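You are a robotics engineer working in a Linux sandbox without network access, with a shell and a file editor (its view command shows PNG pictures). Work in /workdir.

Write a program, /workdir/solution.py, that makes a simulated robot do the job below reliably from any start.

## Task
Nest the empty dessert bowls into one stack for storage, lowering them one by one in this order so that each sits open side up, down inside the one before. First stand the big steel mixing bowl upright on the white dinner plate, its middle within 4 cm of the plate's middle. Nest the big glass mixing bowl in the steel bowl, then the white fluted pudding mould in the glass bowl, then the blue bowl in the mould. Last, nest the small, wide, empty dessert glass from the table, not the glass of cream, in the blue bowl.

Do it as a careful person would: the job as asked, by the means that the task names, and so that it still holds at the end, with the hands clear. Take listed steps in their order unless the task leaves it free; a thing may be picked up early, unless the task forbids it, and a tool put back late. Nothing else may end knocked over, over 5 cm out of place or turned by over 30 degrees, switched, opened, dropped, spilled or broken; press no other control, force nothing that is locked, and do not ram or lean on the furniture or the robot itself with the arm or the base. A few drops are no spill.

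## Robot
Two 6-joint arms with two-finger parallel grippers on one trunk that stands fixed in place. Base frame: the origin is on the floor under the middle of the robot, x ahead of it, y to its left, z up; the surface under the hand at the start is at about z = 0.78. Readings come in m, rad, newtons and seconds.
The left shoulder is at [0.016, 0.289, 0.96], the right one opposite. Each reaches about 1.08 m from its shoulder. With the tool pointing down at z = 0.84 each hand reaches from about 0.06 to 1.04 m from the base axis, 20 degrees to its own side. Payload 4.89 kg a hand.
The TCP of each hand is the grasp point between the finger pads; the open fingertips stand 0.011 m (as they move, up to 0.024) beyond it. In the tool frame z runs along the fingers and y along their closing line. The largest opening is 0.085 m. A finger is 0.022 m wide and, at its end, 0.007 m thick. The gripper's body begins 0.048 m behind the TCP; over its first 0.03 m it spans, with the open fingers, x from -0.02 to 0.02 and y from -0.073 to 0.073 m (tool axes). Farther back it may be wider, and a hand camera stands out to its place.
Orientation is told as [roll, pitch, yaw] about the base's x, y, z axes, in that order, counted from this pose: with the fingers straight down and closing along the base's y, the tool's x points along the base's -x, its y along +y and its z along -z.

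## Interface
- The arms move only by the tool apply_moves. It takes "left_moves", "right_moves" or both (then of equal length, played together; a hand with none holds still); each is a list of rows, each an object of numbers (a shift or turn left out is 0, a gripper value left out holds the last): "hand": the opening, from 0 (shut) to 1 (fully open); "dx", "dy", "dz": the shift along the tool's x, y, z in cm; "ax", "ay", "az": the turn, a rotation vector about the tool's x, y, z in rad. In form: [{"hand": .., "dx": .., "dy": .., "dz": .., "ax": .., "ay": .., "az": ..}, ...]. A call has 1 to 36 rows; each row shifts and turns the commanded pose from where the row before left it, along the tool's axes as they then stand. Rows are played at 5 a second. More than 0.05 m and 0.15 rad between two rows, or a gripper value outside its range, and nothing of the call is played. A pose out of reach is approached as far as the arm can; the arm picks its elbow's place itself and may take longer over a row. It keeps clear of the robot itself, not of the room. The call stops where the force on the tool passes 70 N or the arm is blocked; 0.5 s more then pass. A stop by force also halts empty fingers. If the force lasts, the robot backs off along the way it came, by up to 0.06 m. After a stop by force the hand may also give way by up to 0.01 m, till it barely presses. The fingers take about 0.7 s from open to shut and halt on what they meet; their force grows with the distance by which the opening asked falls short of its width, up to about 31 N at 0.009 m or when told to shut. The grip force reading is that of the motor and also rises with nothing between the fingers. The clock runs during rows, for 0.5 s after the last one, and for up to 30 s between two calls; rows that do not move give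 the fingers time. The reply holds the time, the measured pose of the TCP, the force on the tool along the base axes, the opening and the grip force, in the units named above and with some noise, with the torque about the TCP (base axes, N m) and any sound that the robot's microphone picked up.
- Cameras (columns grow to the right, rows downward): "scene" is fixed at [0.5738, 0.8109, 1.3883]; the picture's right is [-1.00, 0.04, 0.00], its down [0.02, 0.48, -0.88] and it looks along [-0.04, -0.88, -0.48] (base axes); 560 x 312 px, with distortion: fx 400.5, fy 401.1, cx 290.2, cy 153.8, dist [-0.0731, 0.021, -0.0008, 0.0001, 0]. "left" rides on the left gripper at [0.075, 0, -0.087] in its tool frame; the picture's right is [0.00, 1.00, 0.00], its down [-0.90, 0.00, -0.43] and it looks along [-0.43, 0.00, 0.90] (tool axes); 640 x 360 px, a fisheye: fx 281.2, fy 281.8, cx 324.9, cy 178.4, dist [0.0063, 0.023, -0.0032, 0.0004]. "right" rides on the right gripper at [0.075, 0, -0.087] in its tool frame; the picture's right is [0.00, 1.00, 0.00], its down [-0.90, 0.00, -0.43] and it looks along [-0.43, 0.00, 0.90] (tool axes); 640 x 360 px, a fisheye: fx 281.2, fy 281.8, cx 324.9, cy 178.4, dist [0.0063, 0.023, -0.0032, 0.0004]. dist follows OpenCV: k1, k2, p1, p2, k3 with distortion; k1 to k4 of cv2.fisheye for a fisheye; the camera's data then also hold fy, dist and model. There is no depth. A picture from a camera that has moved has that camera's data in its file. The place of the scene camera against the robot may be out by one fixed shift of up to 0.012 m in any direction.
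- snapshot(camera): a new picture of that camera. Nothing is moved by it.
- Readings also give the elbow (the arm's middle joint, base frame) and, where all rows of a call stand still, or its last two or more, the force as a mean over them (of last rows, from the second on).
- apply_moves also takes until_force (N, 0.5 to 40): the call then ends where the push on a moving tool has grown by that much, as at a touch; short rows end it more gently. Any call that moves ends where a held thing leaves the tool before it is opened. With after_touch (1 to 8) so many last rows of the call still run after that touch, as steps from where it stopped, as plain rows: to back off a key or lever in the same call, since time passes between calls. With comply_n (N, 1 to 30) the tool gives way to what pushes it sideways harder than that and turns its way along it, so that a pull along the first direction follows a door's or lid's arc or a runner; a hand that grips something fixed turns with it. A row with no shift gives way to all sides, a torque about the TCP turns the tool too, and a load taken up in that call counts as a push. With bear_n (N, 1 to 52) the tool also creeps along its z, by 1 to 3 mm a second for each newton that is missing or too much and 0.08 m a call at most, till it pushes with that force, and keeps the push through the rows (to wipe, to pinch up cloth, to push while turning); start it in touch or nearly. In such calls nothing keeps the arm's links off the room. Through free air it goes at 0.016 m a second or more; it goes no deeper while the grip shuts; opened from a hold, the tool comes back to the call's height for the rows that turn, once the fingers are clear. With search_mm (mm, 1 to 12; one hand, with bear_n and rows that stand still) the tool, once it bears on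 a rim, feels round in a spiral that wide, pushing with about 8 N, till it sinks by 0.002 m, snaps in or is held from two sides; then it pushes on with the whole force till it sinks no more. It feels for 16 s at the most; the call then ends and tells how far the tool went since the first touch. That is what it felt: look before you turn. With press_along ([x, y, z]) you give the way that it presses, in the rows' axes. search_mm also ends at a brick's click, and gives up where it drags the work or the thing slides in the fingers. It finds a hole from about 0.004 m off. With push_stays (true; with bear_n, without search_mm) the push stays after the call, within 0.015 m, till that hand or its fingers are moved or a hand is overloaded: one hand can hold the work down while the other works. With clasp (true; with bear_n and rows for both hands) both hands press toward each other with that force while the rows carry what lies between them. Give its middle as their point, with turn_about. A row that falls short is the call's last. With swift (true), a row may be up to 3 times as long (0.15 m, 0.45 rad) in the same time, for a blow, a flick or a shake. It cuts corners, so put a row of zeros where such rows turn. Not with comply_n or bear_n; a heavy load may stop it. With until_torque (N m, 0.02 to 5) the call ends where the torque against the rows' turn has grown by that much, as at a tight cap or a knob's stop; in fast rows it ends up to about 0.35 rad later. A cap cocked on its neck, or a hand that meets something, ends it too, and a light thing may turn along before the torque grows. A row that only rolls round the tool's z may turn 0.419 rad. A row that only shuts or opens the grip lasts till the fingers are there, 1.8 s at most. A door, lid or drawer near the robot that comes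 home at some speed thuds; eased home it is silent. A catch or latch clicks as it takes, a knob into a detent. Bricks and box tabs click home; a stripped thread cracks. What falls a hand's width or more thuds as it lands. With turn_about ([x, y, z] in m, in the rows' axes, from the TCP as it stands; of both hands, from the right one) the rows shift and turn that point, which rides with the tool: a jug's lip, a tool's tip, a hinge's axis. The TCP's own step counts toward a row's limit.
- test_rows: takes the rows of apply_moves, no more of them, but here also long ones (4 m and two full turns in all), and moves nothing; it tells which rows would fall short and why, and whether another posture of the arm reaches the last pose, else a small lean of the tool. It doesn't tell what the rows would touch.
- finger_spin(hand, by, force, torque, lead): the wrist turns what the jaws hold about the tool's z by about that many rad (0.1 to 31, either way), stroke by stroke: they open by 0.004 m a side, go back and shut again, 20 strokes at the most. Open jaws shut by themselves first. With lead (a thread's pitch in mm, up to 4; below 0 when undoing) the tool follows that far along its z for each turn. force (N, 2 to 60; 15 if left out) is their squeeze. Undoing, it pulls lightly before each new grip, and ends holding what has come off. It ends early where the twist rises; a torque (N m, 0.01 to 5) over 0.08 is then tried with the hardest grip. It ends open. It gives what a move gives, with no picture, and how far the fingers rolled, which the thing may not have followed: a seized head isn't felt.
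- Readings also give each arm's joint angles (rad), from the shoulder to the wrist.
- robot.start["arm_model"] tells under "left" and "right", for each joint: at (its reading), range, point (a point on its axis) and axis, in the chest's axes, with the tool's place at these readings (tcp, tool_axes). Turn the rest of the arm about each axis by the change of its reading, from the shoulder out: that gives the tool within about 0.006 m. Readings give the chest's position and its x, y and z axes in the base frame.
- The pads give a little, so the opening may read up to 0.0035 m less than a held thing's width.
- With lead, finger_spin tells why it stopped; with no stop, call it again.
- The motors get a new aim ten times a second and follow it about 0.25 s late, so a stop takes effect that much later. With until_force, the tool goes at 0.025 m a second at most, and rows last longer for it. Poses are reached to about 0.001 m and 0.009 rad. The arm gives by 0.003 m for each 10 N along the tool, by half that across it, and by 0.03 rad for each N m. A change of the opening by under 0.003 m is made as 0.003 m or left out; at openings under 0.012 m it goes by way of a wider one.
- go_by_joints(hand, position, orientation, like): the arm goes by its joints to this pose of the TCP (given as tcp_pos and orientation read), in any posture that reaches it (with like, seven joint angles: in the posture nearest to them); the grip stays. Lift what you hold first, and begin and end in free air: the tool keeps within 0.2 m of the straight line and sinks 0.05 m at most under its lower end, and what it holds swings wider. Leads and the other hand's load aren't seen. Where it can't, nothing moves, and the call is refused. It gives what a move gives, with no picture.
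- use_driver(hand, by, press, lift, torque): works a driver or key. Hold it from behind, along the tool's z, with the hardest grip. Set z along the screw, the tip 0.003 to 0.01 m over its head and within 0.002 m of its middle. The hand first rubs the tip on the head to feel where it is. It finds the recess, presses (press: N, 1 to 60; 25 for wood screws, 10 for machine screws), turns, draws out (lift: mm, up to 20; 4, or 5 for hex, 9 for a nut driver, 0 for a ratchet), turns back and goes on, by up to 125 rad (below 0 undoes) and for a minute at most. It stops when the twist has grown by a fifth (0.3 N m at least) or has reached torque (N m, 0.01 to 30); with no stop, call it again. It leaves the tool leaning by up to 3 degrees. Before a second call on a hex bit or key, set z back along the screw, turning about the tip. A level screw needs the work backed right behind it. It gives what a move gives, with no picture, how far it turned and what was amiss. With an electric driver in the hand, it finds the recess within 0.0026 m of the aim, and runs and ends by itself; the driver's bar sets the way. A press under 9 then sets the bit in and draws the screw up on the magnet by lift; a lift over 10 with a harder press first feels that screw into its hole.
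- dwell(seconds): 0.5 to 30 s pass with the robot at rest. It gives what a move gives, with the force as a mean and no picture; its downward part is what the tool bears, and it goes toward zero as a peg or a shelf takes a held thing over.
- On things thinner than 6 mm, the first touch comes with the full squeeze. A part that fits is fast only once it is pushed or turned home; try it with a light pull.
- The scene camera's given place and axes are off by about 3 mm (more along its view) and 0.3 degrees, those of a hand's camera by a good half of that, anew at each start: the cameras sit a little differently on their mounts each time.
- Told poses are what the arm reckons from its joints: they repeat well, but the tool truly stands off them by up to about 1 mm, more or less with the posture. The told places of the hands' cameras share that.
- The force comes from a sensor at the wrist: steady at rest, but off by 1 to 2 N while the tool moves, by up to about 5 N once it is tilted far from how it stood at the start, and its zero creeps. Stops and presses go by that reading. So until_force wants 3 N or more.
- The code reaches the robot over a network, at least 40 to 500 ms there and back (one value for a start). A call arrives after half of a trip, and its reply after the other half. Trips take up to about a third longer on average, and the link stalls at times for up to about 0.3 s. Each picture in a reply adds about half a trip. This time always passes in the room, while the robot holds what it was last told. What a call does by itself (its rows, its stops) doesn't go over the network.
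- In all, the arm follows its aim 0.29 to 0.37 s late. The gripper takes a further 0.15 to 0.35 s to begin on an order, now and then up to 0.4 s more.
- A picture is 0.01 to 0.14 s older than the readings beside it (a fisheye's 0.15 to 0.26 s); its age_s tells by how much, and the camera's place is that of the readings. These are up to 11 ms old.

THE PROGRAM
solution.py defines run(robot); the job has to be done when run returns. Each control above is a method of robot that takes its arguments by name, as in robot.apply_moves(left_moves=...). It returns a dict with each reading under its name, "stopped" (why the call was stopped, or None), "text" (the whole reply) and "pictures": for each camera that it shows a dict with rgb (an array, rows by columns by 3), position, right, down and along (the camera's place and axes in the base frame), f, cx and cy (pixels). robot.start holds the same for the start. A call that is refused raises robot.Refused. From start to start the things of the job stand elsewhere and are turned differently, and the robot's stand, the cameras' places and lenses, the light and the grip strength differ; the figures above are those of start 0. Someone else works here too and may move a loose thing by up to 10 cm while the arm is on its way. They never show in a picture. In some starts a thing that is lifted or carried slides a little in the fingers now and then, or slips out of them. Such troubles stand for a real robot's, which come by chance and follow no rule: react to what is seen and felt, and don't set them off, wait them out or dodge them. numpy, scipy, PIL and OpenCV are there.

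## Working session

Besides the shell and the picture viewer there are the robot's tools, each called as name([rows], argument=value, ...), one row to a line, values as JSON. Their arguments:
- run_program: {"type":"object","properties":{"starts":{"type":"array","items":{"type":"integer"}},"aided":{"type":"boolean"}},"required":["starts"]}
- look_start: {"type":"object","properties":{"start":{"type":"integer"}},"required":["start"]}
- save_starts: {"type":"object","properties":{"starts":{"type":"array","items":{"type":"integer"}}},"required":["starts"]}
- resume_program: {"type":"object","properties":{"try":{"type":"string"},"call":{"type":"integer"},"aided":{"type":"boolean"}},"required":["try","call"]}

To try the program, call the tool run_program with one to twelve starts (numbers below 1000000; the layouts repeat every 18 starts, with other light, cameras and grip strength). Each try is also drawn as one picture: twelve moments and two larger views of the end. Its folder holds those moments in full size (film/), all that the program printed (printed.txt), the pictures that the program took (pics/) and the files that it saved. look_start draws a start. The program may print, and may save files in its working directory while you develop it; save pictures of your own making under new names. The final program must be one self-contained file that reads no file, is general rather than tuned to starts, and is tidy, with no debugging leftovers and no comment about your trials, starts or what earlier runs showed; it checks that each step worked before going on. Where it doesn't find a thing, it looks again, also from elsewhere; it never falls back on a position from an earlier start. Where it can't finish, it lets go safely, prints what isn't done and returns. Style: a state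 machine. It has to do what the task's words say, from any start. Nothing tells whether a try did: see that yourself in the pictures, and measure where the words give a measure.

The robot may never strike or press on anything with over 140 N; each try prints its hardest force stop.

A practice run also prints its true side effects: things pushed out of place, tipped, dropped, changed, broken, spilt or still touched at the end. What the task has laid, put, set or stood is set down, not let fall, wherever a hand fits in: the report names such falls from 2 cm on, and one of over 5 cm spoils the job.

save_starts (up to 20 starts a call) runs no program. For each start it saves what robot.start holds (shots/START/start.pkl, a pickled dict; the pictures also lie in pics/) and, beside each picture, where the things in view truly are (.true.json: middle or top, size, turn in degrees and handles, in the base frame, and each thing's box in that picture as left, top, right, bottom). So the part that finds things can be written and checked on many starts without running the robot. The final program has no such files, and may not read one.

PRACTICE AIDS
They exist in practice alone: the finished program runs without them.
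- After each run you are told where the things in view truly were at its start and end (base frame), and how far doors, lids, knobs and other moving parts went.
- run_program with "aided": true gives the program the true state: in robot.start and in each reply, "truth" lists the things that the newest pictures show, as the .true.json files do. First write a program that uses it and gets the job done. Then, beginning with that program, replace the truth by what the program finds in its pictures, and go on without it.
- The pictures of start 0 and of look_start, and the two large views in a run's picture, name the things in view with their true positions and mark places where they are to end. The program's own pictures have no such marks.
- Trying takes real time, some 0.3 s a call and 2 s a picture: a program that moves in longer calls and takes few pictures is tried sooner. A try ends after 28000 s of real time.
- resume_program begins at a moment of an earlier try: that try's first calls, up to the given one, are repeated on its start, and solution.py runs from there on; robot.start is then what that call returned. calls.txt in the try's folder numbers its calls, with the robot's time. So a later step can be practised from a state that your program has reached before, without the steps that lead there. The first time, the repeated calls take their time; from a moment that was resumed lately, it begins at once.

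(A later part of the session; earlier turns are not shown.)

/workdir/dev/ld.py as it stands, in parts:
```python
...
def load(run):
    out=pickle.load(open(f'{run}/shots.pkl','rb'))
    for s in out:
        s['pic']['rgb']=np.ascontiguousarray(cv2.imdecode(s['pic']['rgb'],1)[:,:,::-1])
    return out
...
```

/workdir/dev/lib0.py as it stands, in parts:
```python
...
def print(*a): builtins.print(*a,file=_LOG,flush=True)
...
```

run_program(starts=[5409,5410,5411,5412,5413,5414,5415,5416,5417])

```text
start 5409: the program ran to its end; ended at 296 s after 161 calls; force stops 0; side effects: none; picture: runs/028_start5409/film.png
truly, at the start (base frame, m): steel mixing bowl middle [0.454, 0.239, 0.842], turned -16.0 degrees; dinner plate middle [0.47, -0.12, 0.792], turned -90.0 degrees; glass mixing bowl middle [0.748, -0.329, 0.83], turned -90.0 degrees; steel bowl top [0.454, 0.239, 0.784], turned -16.0 degrees; fluted pudding mould middle [0.503, -0.445, 0.82], turned -6.0 degrees; glass bowl top [0.748, -0.329, 0.786], turned -90.0 degrees; blue bowl middle [0.955, -0.184, 0.811], turned 6.0 degrees; mould top [0.503, -0.445, 0.785], turned -6.0 degrees; dessert glass middle [0.62, 0.02, 0.811], turned -90.0 degrees
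truly, at the end (base frame, m): steel mixing bowl middle [0.467, -0.117, 0.849], turned 13.0 degrees; dinner plate middle [0.47, -0.12, 0.792], turned -90.0 degrees; glass mixing bowl middle [0.466, -0.117, 0.851], turned -119.0 degrees; steel bowl top [0.467, -0.117, 0.79], turned 13.0 degrees; fluted pudding mould middle [0.467, -0.117, 0.85], turned 0.0 degrees; glass bowl top [0.464, -0.117, 0.806], turned -119.0 degrees; blue bowl middle [0.467, -0.118, 0.845], turned 42.0 degrees; mould top [0.467, -0.116, 0.814], turned 0.0 degrees; dessert glass middle [0.467, -0.119, 0.85], turned -94.0 degrees; blue bowl top [0.467, -0.117, 0.819], turned 42.0 degrees; drinking glass middle [0.708, -0.141, 0.826], turned -90.0 degrees
truly, parts that move: blender speed dial turns from 0 (shut) to 135 (open) degrees: 0 at the start, 0 to 0 on the way, 0 at the end; pulse button slides from 0 (shut) to 3 (open) mm: -0 at the start, -0 to -0 on the way, -0 at the end; jug safety pin slides from 0 (shut) to 5 (open) mm: -0 at the start, -0 to -0 on the way, -0 at the end
Done: all five vessels are nested on the plate.

start 5410: the program ran to its end; ended at 362 s after 169 calls; force stops 0; side effects: none; picture: runs/028_start5410/film.png
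truly, at the start (base frame, m): steel mixing bowl middle [0.461, 0.217, 0.842], turned 87.0 degrees; dinner plate middle [0.47, -0.12, 0.792], turned -90.0 degrees; glass mixing bowl middle [0.781, -0.392, 0.83], turned 1.0 degrees; steel bowl top [0.461, 0.217, 0.784], turned 87.0 degrees; fluted pudding mould middle [0.473, -0.398, 0.82], turned 154.0 degrees; glass bowl top [0.781, -0.392, 0.786], turned 1.0 degrees; blue bowl middle [0.858, -0.173, 0.811], turned -90.0 degrees; mould top [0.473, -0.398, 0.785], turned 154.0 degrees; dessert glass middle [0.62, 0.02, 0.811], turned -90.0 degrees; blue bowl top [0.858, -0.173, 0.784], turned -90.0 degrees; blender speed dial middle [0.707, 0.059, 0.857], turned to 0.0 degrees (shut 0.0, open 135.0); pulse button middle [0.713, 0.054, 0.818], slid to -0.0 (shut 0.0, open 0.003); blender base middle [0.795, 0.059, 0.857], turned -90.0 degrees; teaspoon middle [0.692, 0.274, 0.834], turned -75.0 degrees
truly, at the end (base frame, m): steel mixing bowl middle [0.468, -0.12, 0.849], turned 115.0 degrees; dinner plate middle [0.47, -0.12, 0.792], turned -90.0 degrees; glass mixing bowl middle [0.468, -0.119, 0.851], turned 1.0 degrees; steel bowl top [0.468, -0.12, 0.79], turned 115.0 degrees; fluted pudding mould middle [0.469, -0.119, 0.85], turned 167.0 degrees; glass bowl top [0.468, -0.117, 0.806], turned 1.0 degrees; blue bowl middle [0.468, -0.12, 0.845], turned -61.0 degrees; mould top [0.47, -0.117, 0.814], turned 167.0 degrees; dessert glass middle [0.468, -0.122, 0.85], turned -96.0 degrees; blue bowl top [0.469, -0.119, 0.819], turned -61.0 degrees; drinking glass middle [0.708, -0.14, 0.826], turned -90.0 degrees
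truly, parts that move: blender speed dial turns from 0 (shut) to 135 (open) degrees: 0 at the start, 0 to 0 on the way, 0 at the end; pulse button slides from 0 (shut) to 3 (open) mm: -0 at the start, -0 to -0 on the way, -0 at the end; jug safety pin slides from 0 (shut) to 5 (open) mm: -0 at the start, -0 to -0 on the way, -0 at the end
Done: all five vessels are nested on the plate.

start 5411: the program ran to its end; ended at 322 s after 161 calls; force stops 0; side effects: none; picture: runs/028_start5411/film.png
truly, at the start (base frame, m): steel mixing bowl middle [0.5, 0.19, 0.842], turned -90.0 degrees; dinner plate middle [0.52, -0.12, 0.792], turned -90.0 degrees; glass mixing bowl middle [0.852, -0.355, 0.83], turned -3.0 degrees; steel bowl top [0.5, 0.19, 0.784], turned -90.0 degrees; fluted pudding mould middle [0.432, -0.415, 0.82], turned 107.0 degrees; glass bowl top [0.852, -0.355, 0.786], turned -3.0 degrees; blue bowl middle [1.025, -0.125, 0.811], turned 113.0 degrees; mould top [0.432, -0.415, 0.785], turned 107.0 degrees; dessert glass middle [0.67, 0.02, 0.811], turned -90.0 degrees; blender speed dial middle [0.757, 0.059, 0.857], turned to 0.0 degrees (shut 0.0, open 135.0); teaspoon middle [0.742, 0.274, 0.834], turned -75.0 degrees; pulse button middle [0.763, 0.054, 0.818], slid to -0.0 (shut 0.0, open 0.003); small black cup middle [0.748, 0.245, 0.808], turned -90.0 degrees; blender base middle [0.845, 0.059, 0.857], turned -90.0 degrees
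truly, at the end (base frame, m): steel mixing bowl middle [0.515, -0.116, 0.849], turned -72.0 degrees; dinner plate middle [0.52, -0.12, 0.792], turned -90.0 degrees; glass mixing bowl middle [0.515, -0.115, 0.851], turned -5.0 degrees; steel bowl top [0.515, -0.116, 0.79], turned -72.0 degrees; fluted pudding mould middle [0.516, -0.115, 0.85], turned 123.0 degrees; glass bowl top [0.514, -0.113, 0.806], turned -5.0 degrees; blue bowl middle [0.516, -0.117, 0.845], turned 105.0 degrees; mould top [0.517, -0.114, 0.814], turned 123.0 degrees; dessert glass middle [0.516, -0.117, 0.85], turned -90.0 degrees; blue bowl top [0.516, -0.116, 0.819], turned 105.0 degrees; drinking glass middle [0.758, -0.141, 0.826], turned -90.0 degrees
truly, parts that move: blender speed dial turns from 0 (shut) to 135 (open) degrees: 0 at the start, 0 to 0 on the way, 0 at the end; pulse button slides from 0 (shut) to 3 (open) mm: -0 at the start, -0 to -0 on the way, -0 at the end; jug safety pin slides from 0 (shut) to 5 (open) mm: -0 at the start, -0 to -0 on the way, -0 at the end
Done: all five vessels are nested on the plate.

start 5412: the program ran to its end; ended at 302 s after 169 calls; force stops 0; side effects: none; picture: runs/028_start5412/film.png
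truly, at the start (base frame, m): steel mixing bowl middle [0.555, 0.167, 0.842], turned 175.0 degrees; dinner plate middle [0.52, -0.17, 0.792], turned -90.0 degrees; glass mixing bowl middle [0.841, -0.486, 0.83], turned -124.0 degrees; steel bowl top [0.555, 0.167, 0.784], turned 175.0 degrees; fluted pudding mould middle [0.513, -0.499, 0.82], turned 24.0 degrees; glass bowl top [0.841, -0.486, 0.786], turned -124.0 degrees; blue bowl middle [0.908, -0.223, 0.811], turned -90.0 degrees; mould top [0.513, -0.499, 0.785], turned 24.0 degrees; dessert glass middle [0.67, -0.03, 0.811], turned -90.0 degrees; blue bowl top [0.908, -0.223, 0.784], turned -90.0 degrees; blender speed dial middle [0.757, 0.009, 0.857], turned to 0.0 degrees (shut 0.0, open 135.0); pulse button middle [0.763, 0.004, 0.818], slid to -0.0 (shut 0.0, open 0.003)
truly, at the end (base frame, m): steel mixing bowl middle [0.517, -0.17, 0.849], turned -165.0 degrees; dinner plate middle [0.52, -0.17, 0.792], turned -90.0 degrees; glass mixing bowl middle [0.516, -0.169, 0.851], turned -126.0 degrees; steel bowl top [0.517, -0.17, 0.79], turned -165.0 degrees; fluted pudding mould middle [0.517, -0.168, 0.85], turned 21.0 degrees; glass bowl top [0.515, -0.167, 0.806], turned -126.0 degrees; blue bowl middle [0.516, -0.17, 0.845], turned -75.0 degrees; mould top [0.517, -0.165, 0.814], turned 21.0 degrees; dessert glass middle [0.517, -0.173, 0.85], turned -97.0 degrees; blue bowl top [0.516, -0.168, 0.819], turned -75.0 degrees; drinking glass middle [0.758, -0.191, 0.826], turned -90.0 degrees
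truly, parts that move: blender speed dial turns from 0 (shut) to 135 (open) degrees: 0 at the start, 0 to 0 on the way, 0 at the end; pulse button slides from 0 (shut) to 3 (open) mm: -0 at the start, -0 to -0 on the way, -0 at the end; jug safety pin slides from 0 (shut) to 5 (open) mm: -0 at the start, -0 to -0 on the way, -0 at the end
Done: all five vessels are nested on the plate.

start 5413: the program ran to its end; ended at 375 s after 175 calls; force stops 0; side effects: none; picture: runs/028_start5413/film.png
truly, at the start (base frame, m): steel mixing bowl middle [0.5, 0.14, 0.842], turned -90.0 degrees; dinner plate middle [0.52, -0.17, 0.792], turned -90.0 degrees; glass mixing bowl middle [0.838, -0.476, 0.83], turned 112.0 degrees; steel bowl top [0.5, 0.14, 0.784], turned -90.0 degrees; fluted pudding mould middle [0.525, -0.51, 0.82], turned -125.0 degrees; glass bowl top [0.838, -0.476, 0.786], turned 112.0 degrees; blue bowl middle [0.908, -0.223, 0.811], turned -90.0 degrees; mould top [0.525, -0.51, 0.785], turned -125.0 degrees; dessert glass middle [0.697, 0.043, 0.811], turned -4.0 degrees; blender speed dial middle [0.757, 0.009, 0.857], turned to 0.0 degrees (shut 0.0, open 135.0); pulse button middle [0.763, 0.004, 0.818], slid to -0.0 (shut 0.0, open 0.003)
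truly, at the end (base frame, m): steel mixing bowl middle [0.519, -0.171, 0.849], turned -71.0 degrees; dinner plate middle [0.52, -0.17, 0.792], turned -90.0 degrees; glass mixing bowl middle [0.518, -0.171, 0.851], turned 83.0 degrees; steel bowl top [0.519, -0.171, 0.79], turned -71.0 degrees; fluted pudding mould middle [0.519, -0.17, 0.85], turned -116.0 degrees; glass bowl top [0.517, -0.169, 0.806], turned 83.0 degrees; blue bowl middle [0.518, -0.172, 0.845], turned -78.0 degrees; mould top [0.519, -0.168, 0.815], turned -116.0 degrees; dessert glass middle [0.523, -0.171, 0.85], turned 18.0 degrees; blue bowl top [0.518, -0.17, 0.819], turned -78.0 degrees; drinking glass middle [0.758, -0.191, 0.826], turned -90.0 degrees
truly, parts that move: blender speed dial turns from 0 (shut) to 135 (open) degrees: 0 at the start, 0 to 0 on the way, 0 at the end; pulse button slides from 0 (shut) to 3 (open) mm: -0 at the start, -0 to -0 on the way, -0 at the end; jug safety pin slides from 0 (shut) to 5 (open) mm: -0 at the start, -0 to -0 on the way, -0 at the end
Done: all five vessels are nested on the plate.

start 5414: the program ran to its end; ended at 330 s after 161 calls; force stops 0; side effects: none; picture: runs/028_start5414/film.png
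truly, at the start (base frame, m): steel mixing bowl middle [0.5, 0.19, 0.842], turned -90.0 degrees; dinner plate middle [0.52, -0.12, 0.792], turned -90.0 degrees; glass mixing bowl middle [0.798, -0.329, 0.83], turned -90.0 degrees; steel bowl top [0.5, 0.19, 0.784], turned -90.0 degrees; fluted pudding mould middle [0.48, -0.406, 0.82], turned 21.0 degrees; glass bowl top [0.798, -0.329, 0.786], turned -90.0 degrees; blue bowl middle [0.908, -0.173, 0.811], turned -90.0 degrees; mould top [0.48, -0.406, 0.785], turned 21.0 degrees; dessert glass middle [0.67, 0.02, 0.811], turned -90.0 degrees; blue bowl top [0.908, -0.173, 0.784], turned -90.0 degrees; blender speed dial middle [0.757, 0.059, 0.857], turned to 0.0 degrees (shut 0.0, open 135.0)
truly, at the end (base frame, m): steel mixing bowl middle [0.517, -0.118, 0.849], turned -69.0 degrees; dinner plate middle [0.52, -0.12, 0.792], turned -90.0 degrees; glass mixing bowl middle [0.516, -0.119, 0.851], turned -84.0 degrees; steel bowl top [0.517, -0.118, 0.79], turned -69.0 degrees; fluted pudding mould middle [0.517, -0.119, 0.85], turned -33.0 degrees; glass bowl top [0.515, -0.121, 0.806], turned -84.0 degrees; blue bowl middle [0.518, -0.119, 0.845], turned -84.0 degrees; mould top [0.518, -0.12, 0.814], turned -33.0 degrees; dessert glass middle [0.517, -0.121, 0.85], turned -86.0 degrees; blue bowl top [0.519, -0.12, 0.819], turned -84.0 degrees; drinking glass middle [0.758, -0.14, 0.826], turned -90.0 degrees
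truly, parts that move: blender speed dial turns from 0 (shut) to 135 (open) degrees: 0 at the start, 0 to 0 on the way, 0 at the end; pulse button slides from 0 (shut) to 3 (open) mm: -0 at the start, -0 to -0 on the way, -0 at the end; jug safety pin slides from 0 (shut) to 5 (open) mm: -0 at the start, -0 to -0 on the way, -0 at the end
Done: all five vessels are nested on the plate.

start 5415: the program ran to its end; ended at 321 s after 161 calls; force stops 0; side effects: none; picture: runs/028_start5415/film.png
truly, at the start (base frame, m): steel mixing bowl middle [0.5, 0.14, 0.842], turned -90.0 degrees; dinner plate middle [0.52, -0.17, 0.792], turned -90.0 degrees; glass mixing bowl middle [0.864, -0.428, 0.83], turned -87.0 degrees; steel bowl top [0.5, 0.14, 0.784], turned -90.0 degrees; fluted pudding mould middle [0.565, -0.433, 0.82], turned 89.0 degrees; glass bowl top [0.864, -0.428, 0.786], turned -87.0 degrees; blue bowl middle [1.033, -0.219, 0.811], turned 88.0 degrees; mould top [0.565, -0.433, 0.785], turned 89.0 degrees; dessert glass middle [0.67, -0.03, 0.811], turned -90.0 degrees; blender speed dial middle [0.757, 0.009, 0.857], turned to 0.0 degrees (shut 0.0, open 135.0); pulse button middle [0.763, 0.004, 0.818], slid to -0.0 (shut 0.0, open 0.003); teaspoon middle [0.742, 0.224, 0.834], turned -75.0 degrees; small black cup middle [0.748, 0.195, 0.808], turned -90.0 degrees
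truly, at the end (base frame, m): steel mixing bowl middle [0.518, -0.17, 0.849], turned -69.0 degrees; dinner plate middle [0.52, -0.17, 0.792], turned -90.0 degrees; glass mixing bowl middle [0.517, -0.169, 0.851], turned -89.0 degrees; steel bowl top [0.518, -0.17, 0.79], turned -69.0 degrees; fluted pudding mould middle [0.518, -0.17, 0.85], turned 58.0 degrees; glass bowl top [0.514, -0.168, 0.806], turned -89.0 degrees; blue bowl middle [0.518, -0.171, 0.845], turned 96.0 degrees; mould top [0.518, -0.17, 0.814], turned 58.0 degrees; dessert glass middle [0.519, -0.172, 0.85], turned -94.0 degrees; blue bowl top [0.518, -0.171, 0.819], turned 96.0 degrees; drinking glass middle [0.758, -0.191, 0.826], turned -90.0 degrees
truly, parts that move: blender speed dial turns from 0 (shut) to 135 (open) degrees: 0 at the start, 0 to 0 on the way, 0 at the end; pulse button slides from 0 (shut) to 3 (open) mm: -0 at the start, -0 to -0 on the way, -0 at the end; jug safety pin slides from 0 (shut) to 5 (open) mm: -0 at the start, -0 to -0 on the way, -0 at the end
Done: all five vessels are nested on the plate.

start 5416: the program ran to its end; ended at 349 s after 169 calls; force stops 0; side effects: none; picture: runs/028_start5416/film.png
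truly, at the start (base frame, m): steel mixing bowl middle [0.514, 0.233, 0.842], turned 5.0 degrees; dinner plate middle [0.52, -0.17, 0.792], turned -90.0 degrees; glass mixing bowl middle [0.798, -0.379, 0.83], turned -90.0 degrees; steel bowl top [0.514, 0.233, 0.784], turned 5.0 degrees; fluted pudding mould middle [0.464, -0.443, 0.82], turned 164.0 degrees; glass bowl top [0.798, -0.379, 0.786], turned -90.0 degrees; blue bowl middle [0.908, -0.223, 0.811], turned -90.0 degrees; mould top [0.464, -0.443, 0.785], turned 164.0 degrees; dessert glass middle [0.67, -0.03, 0.811], turned -90.0 degrees; blender speed dial middle [0.757, 0.009, 0.857], turned to 0.0 degrees (shut 0.0, open 135.0); pulse button middle [0.763, 0.004, 0.818], slid to -0.0 (shut 0.0, open 0.003); teaspoon middle [0.742, 0.224, 0.834], turned -75.0 degrees; small black cup middle [0.748, 0.195, 0.808], turned -90.0 degrees
truly, at the end (base frame, m): steel mixing bowl middle [0.52, -0.172, 0.849], turned 24.0 degrees; dinner plate middle [0.52, -0.17, 0.792], turned -90.0 degrees; glass mixing bowl middle [0.519, -0.172, 0.851], turned -59.0 degrees; steel bowl top [0.52, -0.172, 0.79], turned 24.0 degrees; fluted pudding mould middle [0.518, -0.171, 0.85], turned 168.0 degrees; glass bowl top [0.516, -0.171, 0.806], turned -59.0 degrees; blue bowl middle [0.519, -0.172, 0.845], turned -65.0 degrees; mould top [0.516, -0.169, 0.815], turned 168.0 degrees; dessert glass middle [0.521, -0.174, 0.85], turned -90.0 degrees; blue bowl top [0.517, -0.171, 0.819], turned -65.0 degrees; drinking glass middle [0.758, -0.19, 0.826], turned -90.0 degrees
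truly, parts that move: blender speed dial turns from 0 (shut) to 135 (open) degrees: 0 at the start, 0 to 0 on the way, 0 at the end; pulse button slides from 0 (shut) to 3 (open) mm: -0 at the start, -0 to -0 on the way, -0 at the end; jug safety pin slides from 0 (shut) to 5 (open) mm: -0 at the start, -0 to -0 on the way, -0 at the end
Done: all five vessels are nested on the plate.

start 5417: the program ran to its end; ended at 312 s after 167 calls; force stops 0; side effects: none; picture: runs/028_start5417/film.png
truly, at the start (base frame, m): steel mixing bowl middle [0.417, 0.165, 0.842], turned 4.0 degrees; dinner plate middle [0.405, -0.132, 0.792], turned -173.0 degrees; glass mixing bowl middle [0.764, -0.439, 0.83], turned 7.0 degrees; steel bowl top [0.417, 0.165, 0.784], turned 4.0 degrees; fluted pudding mould middle [0.491, -0.499, 0.82], turned 37.0 degrees; glass bowl top [0.764, -0.439, 0.786], turned 7.0 degrees; blue bowl middle [0.858, -0.223, 0.811], turned -90.0 degrees; mould top [0.491, -0.499, 0.785], turned 37.0 degrees; dessert glass middle [0.637, 0.026, 0.811], turned -88.0 degrees
truly, at the end (base frame, m): steel mixing bowl middle [0.402, -0.131, 0.849], turned 53.0 degrees; dinner plate middle [0.405, -0.132, 0.792], turned -173.0 degrees; glass mixing bowl middle [0.401, -0.13, 0.851], turned -3.0 degrees; steel bowl top [0.402, -0.131, 0.79], turned 53.0 degrees; fluted pudding mould middle [0.402, -0.129, 0.85], turned 38.0 degrees; glass bowl top [0.4, -0.128, 0.806], turned -3.0 degrees; blue bowl middle [0.402, -0.13, 0.845], turned -11.0 degrees; mould top [0.401, -0.126, 0.815], turned 38.0 degrees; dessert glass middle [0.401, -0.131, 0.85], turned -16.0 degrees; blue bowl top [0.402, -0.128, 0.819], turned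 -11.0 degrees; drinking glass middle [0.708, -0.19, 0.826], turned -90.0 degrees
truly, parts that move: blender speed dial turns from 0 (shut) to 135 (open) degrees: 0 at the start, 0 to 0 on the way, 0 at the end; pulse button slides from 0 (shut) to 3 (open) mm: -0 at the start, -0 to -0 on the way, -0 at the end; jug safety pin slides from 0 (shut) to 5 (open) mm: -0 at the start, -0 to -0 on the way, -0 at the end
Done: all five vessels are nested on the plate.
```

run_program(starts=[5418,5419,5420,5421,5422,5423,5424,5425,5426])

```text
start 5418: the program ran to its end; ended at 335 s after 161 calls; force stops 0; side effects: none; picture: runs/029_start5418/film.png
truly, at the start (base frame, m): steel mixing bowl middle [0.5, 0.19, 0.842], turned -90.0 degrees; dinner plate middle [0.52, -0.12, 0.792], turned -90.0 degrees; glass mixing bowl middle [0.865, -0.415, 0.83], turned -166.0 degrees; steel bowl top [0.5, 0.19, 0.784], turned -90.0 degrees; fluted pudding mould middle [0.614, -0.403, 0.82], turned 174.0 degrees; glass bowl top [0.865, -0.415, 0.786], turned -166.0 degrees; blue bowl middle [0.962, -0.165, 0.811], turned -27.0 degrees; mould top [0.614, -0.403, 0.785], turned 174.0 degrees; dessert glass middle [0.67, 0.02, 0.811], turned -90.0 degrees; drinking glass middle [0.758, -0.14, 0.826], turned -90.0 degrees
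truly, at the end (base frame, m): steel mixing bowl middle [0.519, -0.12, 0.849], turned -69.0 degrees; dinner plate middle [0.52, -0.12, 0.792], turned -90.0 degrees; glass mixing bowl middle [0.518, -0.119, 0.851], turned -164.0 degrees; steel bowl top [0.519, -0.12, 0.79], turned -69.0 degrees; fluted pudding mould middle [0.519, -0.119, 0.85], turned 178.0 degrees; glass bowl top [0.517, -0.116, 0.806], turned -164.0 degrees; blue bowl middle [0.517, -0.12, 0.845], turned -35.0 degrees; mould top [0.52, -0.116, 0.815], turned 178.0 degrees; dessert glass middle [0.518, -0.122, 0.85], turned -91.0 degrees; blue bowl top [0.518, -0.118, 0.819], turned -35.0 degrees; drinking glass middle [0.758, -0.14, 0.826], turned -90.0 degrees
truly, parts that move: blender speed dial turns from 0 (shut) to 135 (open) degrees: 0 at the start, 0 to 0 on the way, 0 at the end; jug safety pin slides from 0 (shut) to 5 (open) mm: -0 at the start, -0 to -0 on the way, -0 at the end; pulse button slides from 0 (shut) to 3 (open) mm: -0 at the start, -0 to -0 on the way, -0 at the end
Done: all five vessels are nested on the plate.

start 5419: the program ran to its end; ended at 299 s after 161 calls; force stops 0; side effects: none; picture: runs/029_start5419/film.png
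truly, at the start (base frame, m): steel mixing bowl middle [0.55, 0.14, 0.842], turned -90.0 degrees; dinner plate middle [0.57, -0.17, 0.792], turned -90.0 degrees; glass mixing bowl middle [0.828, -0.471, 0.83], turned -160.0 degrees; steel bowl top [0.55, 0.14, 0.784], turned -90.0 degrees; fluted pudding mould middle [0.503, -0.504, 0.82], turned -167.0 degrees; glass bowl top [0.828, -0.471, 0.786], turned -160.0 degrees; blue bowl middle [1.016, -0.235, 0.811], turned 172.0 degrees; mould top [0.503, -0.504, 0.785], turned -167.0 degrees; dessert glass middle [0.72, -0.03, 0.811], turned -90.0 degrees
truly, at the end (base frame, m): steel mixing bowl middle [0.565, -0.168, 0.849], turned -91.0 degrees; dinner plate middle [0.57, -0.17, 0.792], turned -90.0 degrees; glass mixing bowl middle [0.564, -0.168, 0.851], turned -161.0 degrees; steel bowl top [0.565, -0.168, 0.79], turned -91.0 degrees; fluted pudding mould middle [0.565, -0.168, 0.85], turned -166.0 degrees; glass bowl top [0.562, -0.167, 0.806], turned -161.0 degrees; blue bowl middle [0.565, -0.168, 0.845], turned 180.0 degrees; mould top [0.565, -0.167, 0.814], turned -166.0 degrees; dessert glass middle [0.566, -0.169, 0.85], turned -93.0 degrees; blue bowl top [0.564, -0.167, 0.819], turned 180.0 degrees; drinking glass middle [0.808, -0.19, 0.826], turned -90.0 degrees
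truly, parts that move: blender speed dial turns from 0 (shut) to 135 (open) degrees: 0 at the start, 0 to 0 on the way, 0 at the end; pulse button slides from 0 (shut) to 3 (open) mm: -0 at the start, -0 to -0 on the way, -0 at the end; jug safety pin slides from 0 (shut) to 5 (open) mm: -0 at the start, -0 to -0 on the way, -0 at the end
Done: all five vessels are nested on the plate.

start 5420: the program ran to its end; ended at 309 s after 161 calls; force stops 0; side effects: none; picture: runs/029_start5420/film.png
truly, at the start (base frame, m): steel mixing bowl middle [0.493, 0.167, 0.842], turned 92.0 degrees; dinner plate middle [0.47, -0.17, 0.792], turned -90.0 degrees; glass mixing bowl middle [0.717, -0.477, 0.83], turned -15.0 degrees; steel bowl top [0.493, 0.167, 0.784], turned 92.0 degrees; fluted pudding mould middle [0.429, -0.47, 0.82], turned -36.0 degrees; glass bowl top [0.717, -0.477, 0.786], turned -15.0 degrees; blue bowl middle [0.858, -0.223, 0.811], turned -90.0 degrees; mould top [0.429, -0.47, 0.785], turned -36.0 degrees; dessert glass middle [0.62, -0.03, 0.811], turned -90.0 degrees; blue bowl top [0.858, -0.223, 0.784], turned -90.0 degrees; blender speed dial middle [0.707, 0.009, 0.857], turned to 0.0 degrees (shut 0.0, open 135.0); pulse button middle [0.713, 0.004, 0.818], slid to -0.0 (shut 0.0, open 0.003); blender base middle [0.795, 0.009, 0.857], turned -90.0 degrees; drinking glass middle [0.708, -0.19, 0.826], turned -90.0 degrees; teaspoon middle [0.692, 0.224, 0.834], turned -75.0 degrees; small black cup middle [0.698, 0.195, 0.808], turned -90.0 degrees
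truly, at the end (base frame, m): steel mixing bowl middle [0.469, -0.17, 0.849], turned 121.0 degrees; dinner plate middle [0.47, -0.17, 0.792], turned -90.0 degrees; glass mixing bowl middle [0.469, -0.169, 0.851], turned -13.0 degrees; steel bowl top [0.469, -0.17, 0.79], turned 121.0 degrees; fluted pudding mould middle [0.47, -0.169, 0.85], turned -15.0 degrees; glass bowl top [0.468, -0.166, 0.806], turned -13.0 degrees; blue bowl middle [0.47, -0.169, 0.845], turned -29.0 degrees; mould top [0.471, -0.167, 0.814], turned -15.0 degrees; dessert glass middle [0.469, -0.17, 0.85], turned -96.0 degrees; blue bowl top [0.471, -0.168, 0.819], turned -29.0 degrees; drinking glass middle [0.708, -0.19, 0.826], turned -90.0 degrees
truly, parts that move: blender speed dial turns from 0 (shut) to 135 (open) degrees: 0 at the start, 0 to 0 on the way, 0 at the end; pulse button slides from 0 (shut) to 3 (open) mm: -0 at the start, -0 to -0 on the way, -0 at the end; jug safety pin slides from 0 (shut) to 5 (open) mm: -0 at the start, -0 to -0 on the way, -0 at the end
Done: all five vessels are nested on the plate.

start 5421: the program ran to its end; ended at 316 s after 161 calls; force stops 0; side effects: none; picture: runs/029_start5421/film.png
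truly, at the start (base frame, m): steel mixing bowl middle [0.576, 0.25, 0.842], turned 110.0 degrees; dinner plate middle [0.57, -0.12, 0.792], turned -90.0 degrees; glass mixing bowl middle [0.828, -0.42, 0.83], turned 88.0 degrees; steel bowl top [0.576, 0.25, 0.784], turned 110.0 degrees; fluted pudding mould middle [0.592, -0.44, 0.82], turned -98.0 degrees; glass bowl top [0.828, -0.42, 0.786], turned 88.0 degrees; blue bowl middle [0.996, -0.163, 0.811], turned -1.0 degrees; mould top [0.592, -0.44, 0.785], turned -98.0 degrees; dessert glass middle [0.72, 0.02, 0.811], turned -90.0 degrees
truly, at the end (base frame, m): steel mixing bowl middle [0.568, -0.118, 0.849], turned 110.0 degrees; dinner plate middle [0.57, -0.12, 0.792], turned -90.0 degrees; glass mixing bowl middle [0.567, -0.117, 0.851], turned 84.0 degrees; steel bowl top [0.568, -0.118, 0.79], turned 110.0 degrees; fluted pudding mould middle [0.566, -0.117, 0.85], turned -97.0 degrees; glass bowl top [0.566, -0.116, 0.806], turned 84.0 degrees; blue bowl middle [0.568, -0.118, 0.845], turned 39.0 degrees; mould top [0.564, -0.116, 0.815], turned -97.0 degrees; dessert glass middle [0.569, -0.12, 0.85], turned -87.0 degrees; blue bowl top [0.566, -0.117, 0.819], turned 39.0 degrees; drinking glass middle [0.808, -0.14, 0.826], turned -90.0 degrees
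truly, parts that move: blender speed dial turns from 0 (shut) to 135 (open) degrees: 0 at the start, 0 to 0 on the way, 0 at the end; pulse button slides from 0 (shut) to 3 (open) mm: -0 at the start, -0 to -0 on the way, -0 at the end; jug safety pin slides from 0 (shut) to 5 (open) mm: -0 at the start, -0 to -0 on the way, -0 at the end
Done: all five vessels are nested on the plate.

start 5422: the program ran to its end; ended at 321 s after 161 calls; force stops 0; side effects: none; picture: runs/029_start5422/film.png
truly, at the start (base frame, m): steel mixing bowl middle [0.5, 0.19, 0.842], turned -90.0 degrees; dinner plate middle [0.52, -0.12, 0.792], turned -90.0 degrees; glass mixing bowl middle [0.894, -0.41, 0.83], turned 6.0 degrees; steel bowl top [0.5, 0.19, 0.784], turned -90.0 degrees; fluted pudding mould middle [0.53, -0.375, 0.82], turned -3.0 degrees; glass bowl top [0.894, -0.41, 0.786], turned 6.0 degrees; blue bowl middle [1.017, -0.19, 0.811], turned 2.0 degrees; mould top [0.53, -0.375, 0.785], turned -3.0 degrees; dessert glass middle [0.67, 0.02, 0.811], turned -90.0 degrees; blue bowl top [1.017, -0.19, 0.784], turned 2.0 degrees; blender speed dial middle [0.757, 0.059, 0.857], turned to 0.0 degrees (shut 0.0, open 135.0); pulse button middle [0.763, 0.054, 0.818], slid to -0.0 (shut 0.0, open 0.003)
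truly, at the end (base frame, m): steel mixing bowl middle [0.517, -0.117, 0.849], turned -69.0 degrees; dinner plate middle [0.52, -0.12, 0.792], turned -90.0 degrees; glass mixing bowl middle [0.518, -0.117, 0.851], turned 5.0 degrees; steel bowl top [0.517, -0.117, 0.79], turned -69.0 degrees; fluted pudding mould middle [0.519, -0.117, 0.85], turned -30.0 degrees; glass bowl top [0.521, -0.119, 0.806], turned 5.0 degrees; blue bowl middle [0.518, -0.119, 0.845], turned 13.0 degrees; mould top [0.523, -0.119, 0.815], turned -30.0 degrees; dessert glass middle [0.513, -0.121, 0.85], turned -97.0 degrees; blue bowl top [0.521, -0.12, 0.819], turned 13.0 degrees; drinking glass middle [0.758, -0.141, 0.826], turned -90.0 degrees
truly, parts that move: blender speed dial turns from 0 (shut) to 135 (open) degrees: 0 at the start, 0 to 0 on the way, 0 at the end; pulse button slides from 0 (shut) to 3 (open) mm: -0 at the start, -0 to -0 on the way, -0 at the end; jug safety pin slides from 0 (shut) to 5 (open) mm: -0 at the start, -0 to -0 on the way, -0 at the end
Done: all five vessels are nested on the plate.

start 5423: the program ran to its end; ended at 378 s after 161 calls; force stops 0; side effects: none; picture: runs/029_start5423/film.png
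truly, at the start (base frame, m): steel mixing bowl middle [0.52, 0.221, 0.842], turned 90.0 degrees; dinner plate middle [0.57, -0.12, 0.792], turned -90.0 degrees; glass mixing bowl middle [0.865, -0.407, 0.83], turned -100.0 degrees; steel bowl top [0.52, 0.221, 0.784], turned 90.0 degrees; fluted pudding mould middle [0.511, -0.42, 0.82], turned -47.0 degrees; glass bowl top [0.865, -0.407, 0.786], turned -100.0 degrees; blue bowl middle [0.992, -0.151, 0.811], turned -57.0 degrees; mould top [0.511, -0.42, 0.785], turned -47.0 degrees; dessert glass middle [0.72, 0.02, 0.811], turned -90.0 degrees; blender speed dial middle [0.807, 0.059, 0.857], turned to 0.0 degrees (shut 0.0, open 135.0); teaspoon middle [0.792, 0.274, 0.834], turned -75.0 degrees; pulse button middle [0.813, 0.054, 0.818], slid to -0.0 (shut 0.0, open 0.003); small black cup middle [0.798, 0.245, 0.808], turned -90.0 degrees
truly, at the end (base frame, m): steel mixing bowl middle [0.57, -0.119, 0.849], turned 89.0 degrees; dinner plate middle [0.57, -0.12, 0.792], turned -90.0 degrees; glass mixing bowl middle [0.57, -0.118, 0.851], turned -114.0 degrees; steel bowl top [0.57, -0.119, 0.79], turned 89.0 degrees; fluted pudding mould middle [0.571, -0.117, 0.85], turned -37.0 degrees; glass bowl top [0.57, -0.115, 0.806], turned -114.0 degrees; blue bowl middle [0.57, -0.119, 0.845], turned -57.0 degrees; mould top [0.573, -0.115, 0.815], turned -37.0 degrees; dessert glass middle [0.572, -0.121, 0.85], turned -90.0 degrees; blue bowl top [0.571, -0.118, 0.819], turned -57.0 degrees; drinking glass middle [0.808, -0.14, 0.826], turned -90.0 degrees
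truly, parts that move: blender speed dial turns from 0 (shut) to 135 (open) degrees: 0 at the start, 0 to 0 on the way, 0 at the end; pulse button slides from 0 (shut) to 3 (open) mm: -0 at the start, -0 to -0 on the way, -0 at the end; jug safety pin slides from 0 (shut) to 5 (open) mm: -0 at the start, -0 to -0 on the way, -0 at the end
Done: all five vessels are nested on the plate.

start 5424: the program ran to its end; ended at 437 s after 219 calls; force stops 0; side effects: none; picture: runs/029_start5424/film.png
truly, at the start (base frame, m): steel mixing bowl middle [0.55, 0.14, 0.842], turned -90.0 degrees; dinner plate middle [0.57, -0.17, 0.792], turned -90.0 degrees; glass mixing bowl middle [0.922, -0.41, 0.83], turned -86.0 degrees; steel bowl top [0.55, 0.14, 0.784], turned -90.0 degrees; fluted pudding mould middle [0.502, -0.465, 0.82], turned 18.0 degrees; glass bowl top [0.922, -0.41, 0.786], turned -86.0 degrees; blue bowl middle [1.089, -0.182, 0.811], turned -77.0 degrees; mould top [0.502, -0.465, 0.785], turned 18.0 degrees; dessert glass middle [0.72, -0.03, 0.811], turned -90.0 degrees
truly, at the end (base frame, m): steel mixing bowl middle [0.571, -0.17, 0.849], turned -90.0 degrees; dinner plate middle [0.57, -0.17, 0.792], turned -90.0 degrees; glass mixing bowl middle [0.571, -0.17, 0.851], turned -79.0 degrees; steel bowl top [0.571, -0.17, 0.79], turned -90.0 degrees; fluted pudding mould middle [0.572, -0.17, 0.85], turned 36.0 degrees; glass bowl top [0.572, -0.17, 0.806], turned -79.0 degrees; blue bowl middle [0.57, -0.171, 0.845], turned -56.0 degrees; mould top [0.574, -0.169, 0.815], turned 36.0 degrees; dessert glass middle [0.57, -0.175, 0.85], turned -100.0 degrees; blue bowl top [0.572, -0.17, 0.819], turned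 -56.0 degrees; drinking glass middle [0.808, -0.191, 0.826], turned -90.0 degrees
truly, parts that move: blender speed dial turns from 0 (shut) to 135 (open) degrees: 0 at the start, 0 to 0 on the way, 0 at the end; pulse button slides from 0 (shut) to 3 (open) mm: -0 at the start, -0 to -0 on the way, -0 at the end; jug safety pin slides from 0 (shut) to 5 (open) mm: -0 at the start, -0 to -0 on the way, -0 at the end
Done: all five vessels are nested on the plate.

start 5425: the program ran to its end; ended at 384 s after 171 calls; force stops 0; side effects: none; picture: runs/029_start5425/film.png
truly, at the start (base frame, m): steel mixing bowl middle [0.44, 0.243, 0.842], turned 90.0 degrees; dinner plate middle [0.52, -0.17, 0.792], turned -90.0 degrees; glass mixing bowl middle [0.798, -0.379, 0.83], turned -90.0 degrees; steel bowl top [0.44, 0.243, 0.784], turned 90.0 degrees; fluted pudding mould middle [0.459, -0.527, 0.82], turned -173.0 degrees; glass bowl top [0.798, -0.379, 0.786], turned -90.0 degrees; blue bowl middle [0.886, -0.18, 0.811], turned 94.0 degrees; mould top [0.459, -0.527, 0.785], turned -173.0 degrees; dessert glass middle [0.67, -0.03, 0.811], turned -90.0 degrees
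truly, at the end (base frame, m): steel mixing bowl middle [0.511, -0.175, 0.849], turned 109.0 degrees; dinner plate middle [0.52, -0.17, 0.792], turned -90.0 degrees; glass mixing bowl middle [0.511, -0.176, 0.851], turned -83.0 degrees; steel bowl top [0.511, -0.175, 0.79], turned 109.0 degrees; fluted pudding mould middle [0.512, -0.175, 0.85], turned -143.0 degrees; glass bowl top [0.512, -0.179, 0.806], turned -83.0 degrees; blue bowl middle [0.51, -0.176, 0.845], turned 110.0 degrees; mould top [0.512, -0.175, 0.814], turned -143.0 degrees; dessert glass middle [0.512, -0.177, 0.85], turned -91.0 degrees; blue bowl top [0.511, -0.176, 0.819], turned 110.0 degrees; drinking glass middle [0.758, -0.19, 0.826], turned -90.0 degrees
truly, parts that move: blender speed dial turns from 0 (shut) to 135 (open) degrees: 0 at the start, 0 to 0 on the way, 0 at the end; pulse button slides from 0 (shut) to 3 (open) mm: -0 at the start, -0 to -0 on the way, -0 at the end; jug safety pin slides from 0 (shut) to 5 (open) mm: -0 at the start, -0 to -0 on the way, -0 at the end
Done: all five vessels are nested on the plate.

start 5426: the program ran to its end; ended at 392 s after 185 calls; force stops 0; side effects: none; picture: runs/029_start5426/film.png
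truly, at the start (base frame, m): steel mixing bowl middle [0.5, 0.19, 0.842], turned -90.0 degrees; dinner plate middle [0.52, -0.12, 0.792], turned -90.0 degrees; glass mixing bowl middle [0.887, -0.389, 0.83], turned -157.0 degrees; steel bowl top [0.5, 0.19, 0.784], turned -90.0 degrees; fluted pudding mould middle [0.464, -0.411, 0.82], turned -124.0 degrees; glass bowl top [0.887, -0.389, 0.786], turned -157.0 degrees; blue bowl middle [0.994, -0.102, 0.811], turned 176.0 degrees; mould top [0.464, -0.411, 0.785], turned -124.0 degrees; dessert glass middle [0.67, 0.02, 0.811], turned -90.0 degrees; blender speed dial middle [0.757, 0.059, 0.857], turned to 0.0 degrees (shut 0.0, open 135.0)
truly, at the end (base frame, m): steel mixing bowl middle [0.512, -0.121, 0.849], turned -80.0 degrees; dinner plate middle [0.52, -0.12, 0.792], turned -90.0 degrees; glass mixing bowl middle [0.512, -0.119, 0.851], turned -155.0 degrees; steel bowl top [0.512, -0.121, 0.79], turned -80.0 degrees; fluted pudding mould middle [0.513, -0.118, 0.85], turned -101.0 degrees; glass bowl top [0.512, -0.116, 0.807], turned -155.0 degrees; blue bowl middle [0.512, -0.121, 0.845], turned -154.0 degrees; mould top [0.514, -0.114, 0.815], turned -101.0 degrees; dessert glass middle [0.514, -0.124, 0.85], turned -96.0 degrees; blue bowl top [0.513, -0.117, 0.819], turned -154.0 degrees; drinking glass middle [0.758, -0.141, 0.826], turned -90.0 degrees
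truly, parts that move: blender speed dial turns from 0 (shut) to 135 (open) degrees: 0 at the start, 0 to 0 on the way, 0 at the end; pulse button slides from 0 (shut) to 3 (open) mm: -0 at the start, -0 to -0 on the way, -0 at the end; jug safety pin slides from 0 (shut) to 5 (open) mm: -0 at the start, -0 to -0 on the way, -0 at the end
Done: all five vessels are nested on the plate.
```

```bash
cd /workdir && python - <<'E'
# sequence of calls per try, to tell what the extra calls were: m move, S picture, t reach test
import glob,difflib
seq=lambda r:''.join({'apply_moves':'m','snapshot':'S','test_rows':'t'}[l.split()[-1]] for l in open(r+'/calls.txt') if l.strip() and l.split()[-1] in('apply_moves','snapshot','test_rows'))
base=seq('runs/028_start5409')
for r in sorted(glob.glob('runs/02[89]_*')):
    s=seq(r)
    if s!=base: print(r[-4:],len(s)-len(base),[(i1,s[j1:j2]) for op,i1,i2,j1,j2 in difflib.SequenceMatcher(None,base,s,autojunk=False).get_opcodes() if op!='equal'])
E
md5sum solution.py
```

```text
5410 8 [(130, 'mmmmSmSm')]
5412 8 [(130, 'mmmmSmSm')]
5413 14 [(5, 'mSmSmStmSmmmmStmStmSmSmmmmmmmSmSmStmSmmStmSmmmmStmStmSmSmmmmmmmSmSmmmm'), (103, ''), (106, '')]
5416 8 [(130, 'mmmmSmSm')]
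5417 6 [(37, 'mStmSm')]
5424 58 [(37, 'mStmSmmStmSmmmmStmStmSmSmmmmmmmSmSmmmmmSmSmStmSmmmmSmmSmmmmmmStmSmmmmStmmmStmSmmmmStmm'), (131, ''), (134, '')]
5425 10 [(58, 'Smmm'), (73, 'mStmSm')]
5426 24 [(130, 'mmmmSmSmmmmmSmSmmmmmSmSm')]
8948ebc6278848addedc6ac1c07d9f8c  solution.py
```

```bash
cd /workdir; md5sum solution.py dev/final_v3.py runs/029_start5426/solution.py; python - <<'E'
import json,glob,numpy as np
for s in (5424,5425,5426):
    r=f'runs/029_start{s}'
    print(s,''.join({'apply_moves':'m','snapshot':'S','test_rows':'t'}[l.split()[-1]] for l in open(r+'/calls.txt') if l.strip()))
    if s!=5426:
        fs=sorted(glob.glob(r+'/pics/*_right.json'))
        print(' '.join(f"{f[-14:-11]}{np.round(np.array(json.load(open(f))['position'])*100).astype(int).tolist()}".replace(' ','') for f in fs[5:(58 if s==5424 else 27)]))
E
```

```text
8948ebc6278848addedc6ac1c07d9f8c  solution.py
8948ebc6278848addedc6ac1c07d9f8c  dev/final_v3.py
8948ebc6278848addedc6ac1c07d9f8c  runs/029_start5426/solution.py
5424 mmSmSmSmSmStmSmmmmStmStmSmSmmmmmmmSmSmStmSmmStmSmmmmStmStmSmSmmmmmmmSmSmmmmmSmSmStmSmmmmSmmSmmmmmmStmSmmmmStmmmStmSmmmmStmmmStmSmmmmStmStmSmSmmmmmmmSmSmmmmmSmSmStmSmmmmStmStmSmSmmmmmmmSmSmStmSmmmmStmStmSmSmmmmmmmSmSmSmS
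014[49,8,120] 018[43,2,103] 025[43,4,100] 028[43,4,103] 032[45,-28,103] 034[45,-27,102] 045[50,0,115] 047[50,-34,115] 050[79,-41,118] 054[75,-37,100] 058[79,-41,118] 061[69,-36,100] 068[75,-33,103] 072[75,-33,120] 076[44,-15,120] 078[45,-15,105] 088[50,0,115] 090[50,-34,115] 098[50,0,115] 100[50,-34,115] 102[41,-45,116] 106[59,-36,99] 112[55,-37,99] 115[55,-37,98] 123[41,-46,116] 127[59,-36,99] 133[55,-37,99] 139[42,-45,116] 142[48,-40,99] 148[51,-38,99] 153[52,-42,116] 157[61,-38,99] 163[57,-38,99] 166[57,-38,117] 169[58,-7,117] 171[58,-7,103] 180[49,0,115] 182[50,-34,115] 189[49,0,115] 191[49,-34,115] 194[79,-25,114] 197[95,-15,96] 202[94,-13,95] 206[94,-13,111] 209[45,-16,111] 211[47,-15,103] 220[50,0,116] 222[50,-34,115] 224[64,-8,114] 227[64,2,97] 233[64,1,96] 236[64,1,110] 239[49,-12,110]
5425 mmSmSmSmSmStmSmmmmStmStmSmSmmmmmmmSmSmStmSmmmmStmStmSmSmmmSmmmmmmmSmSmmmmmSmSmStmSmmStmSmmmmStmStmSmSmmmmmmmSmSmStmSmmmmStmStmSmSmmmmmmmSmSmStmSmmmmStmStmSmSmmmmmmmSmSmSmS
015[40,16,120] 019[32,12,103] 026[32,13,100] 029[32,13,103] 033[45,-31,103] 036[45,-32,102] 047[45,0,115] 049[45,-34,116] 052[71,-39,118] 056[63,-36,101] 063[69,-35,103] 066[69,-34,120] 070[39,-16,120] 073[39,-16,105] 078[40,-16,105] 088[44,0,115] 090[44,-34,115] 098[44,0,115] 100[44,-34,115] 103[37,-50,116] 106[47,-39,99] 110[37,-50,116]
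5426 mmSmSmSmSmStmSmmmmStmStmSmSmmmmmmmSmSmStmSmmmmStmStmSmSmmmmmmmSmSmmmmmSmSmStmSmmmmStmStmSmSmmmmmmmSmSmStmSmmmmStmStmSmSmmmmmmmSmSmmmmmSmSmmmmmSmSmmmmmSmSmStmSmmmmStmStmSmSmmmmmmmSmSmSmS
```

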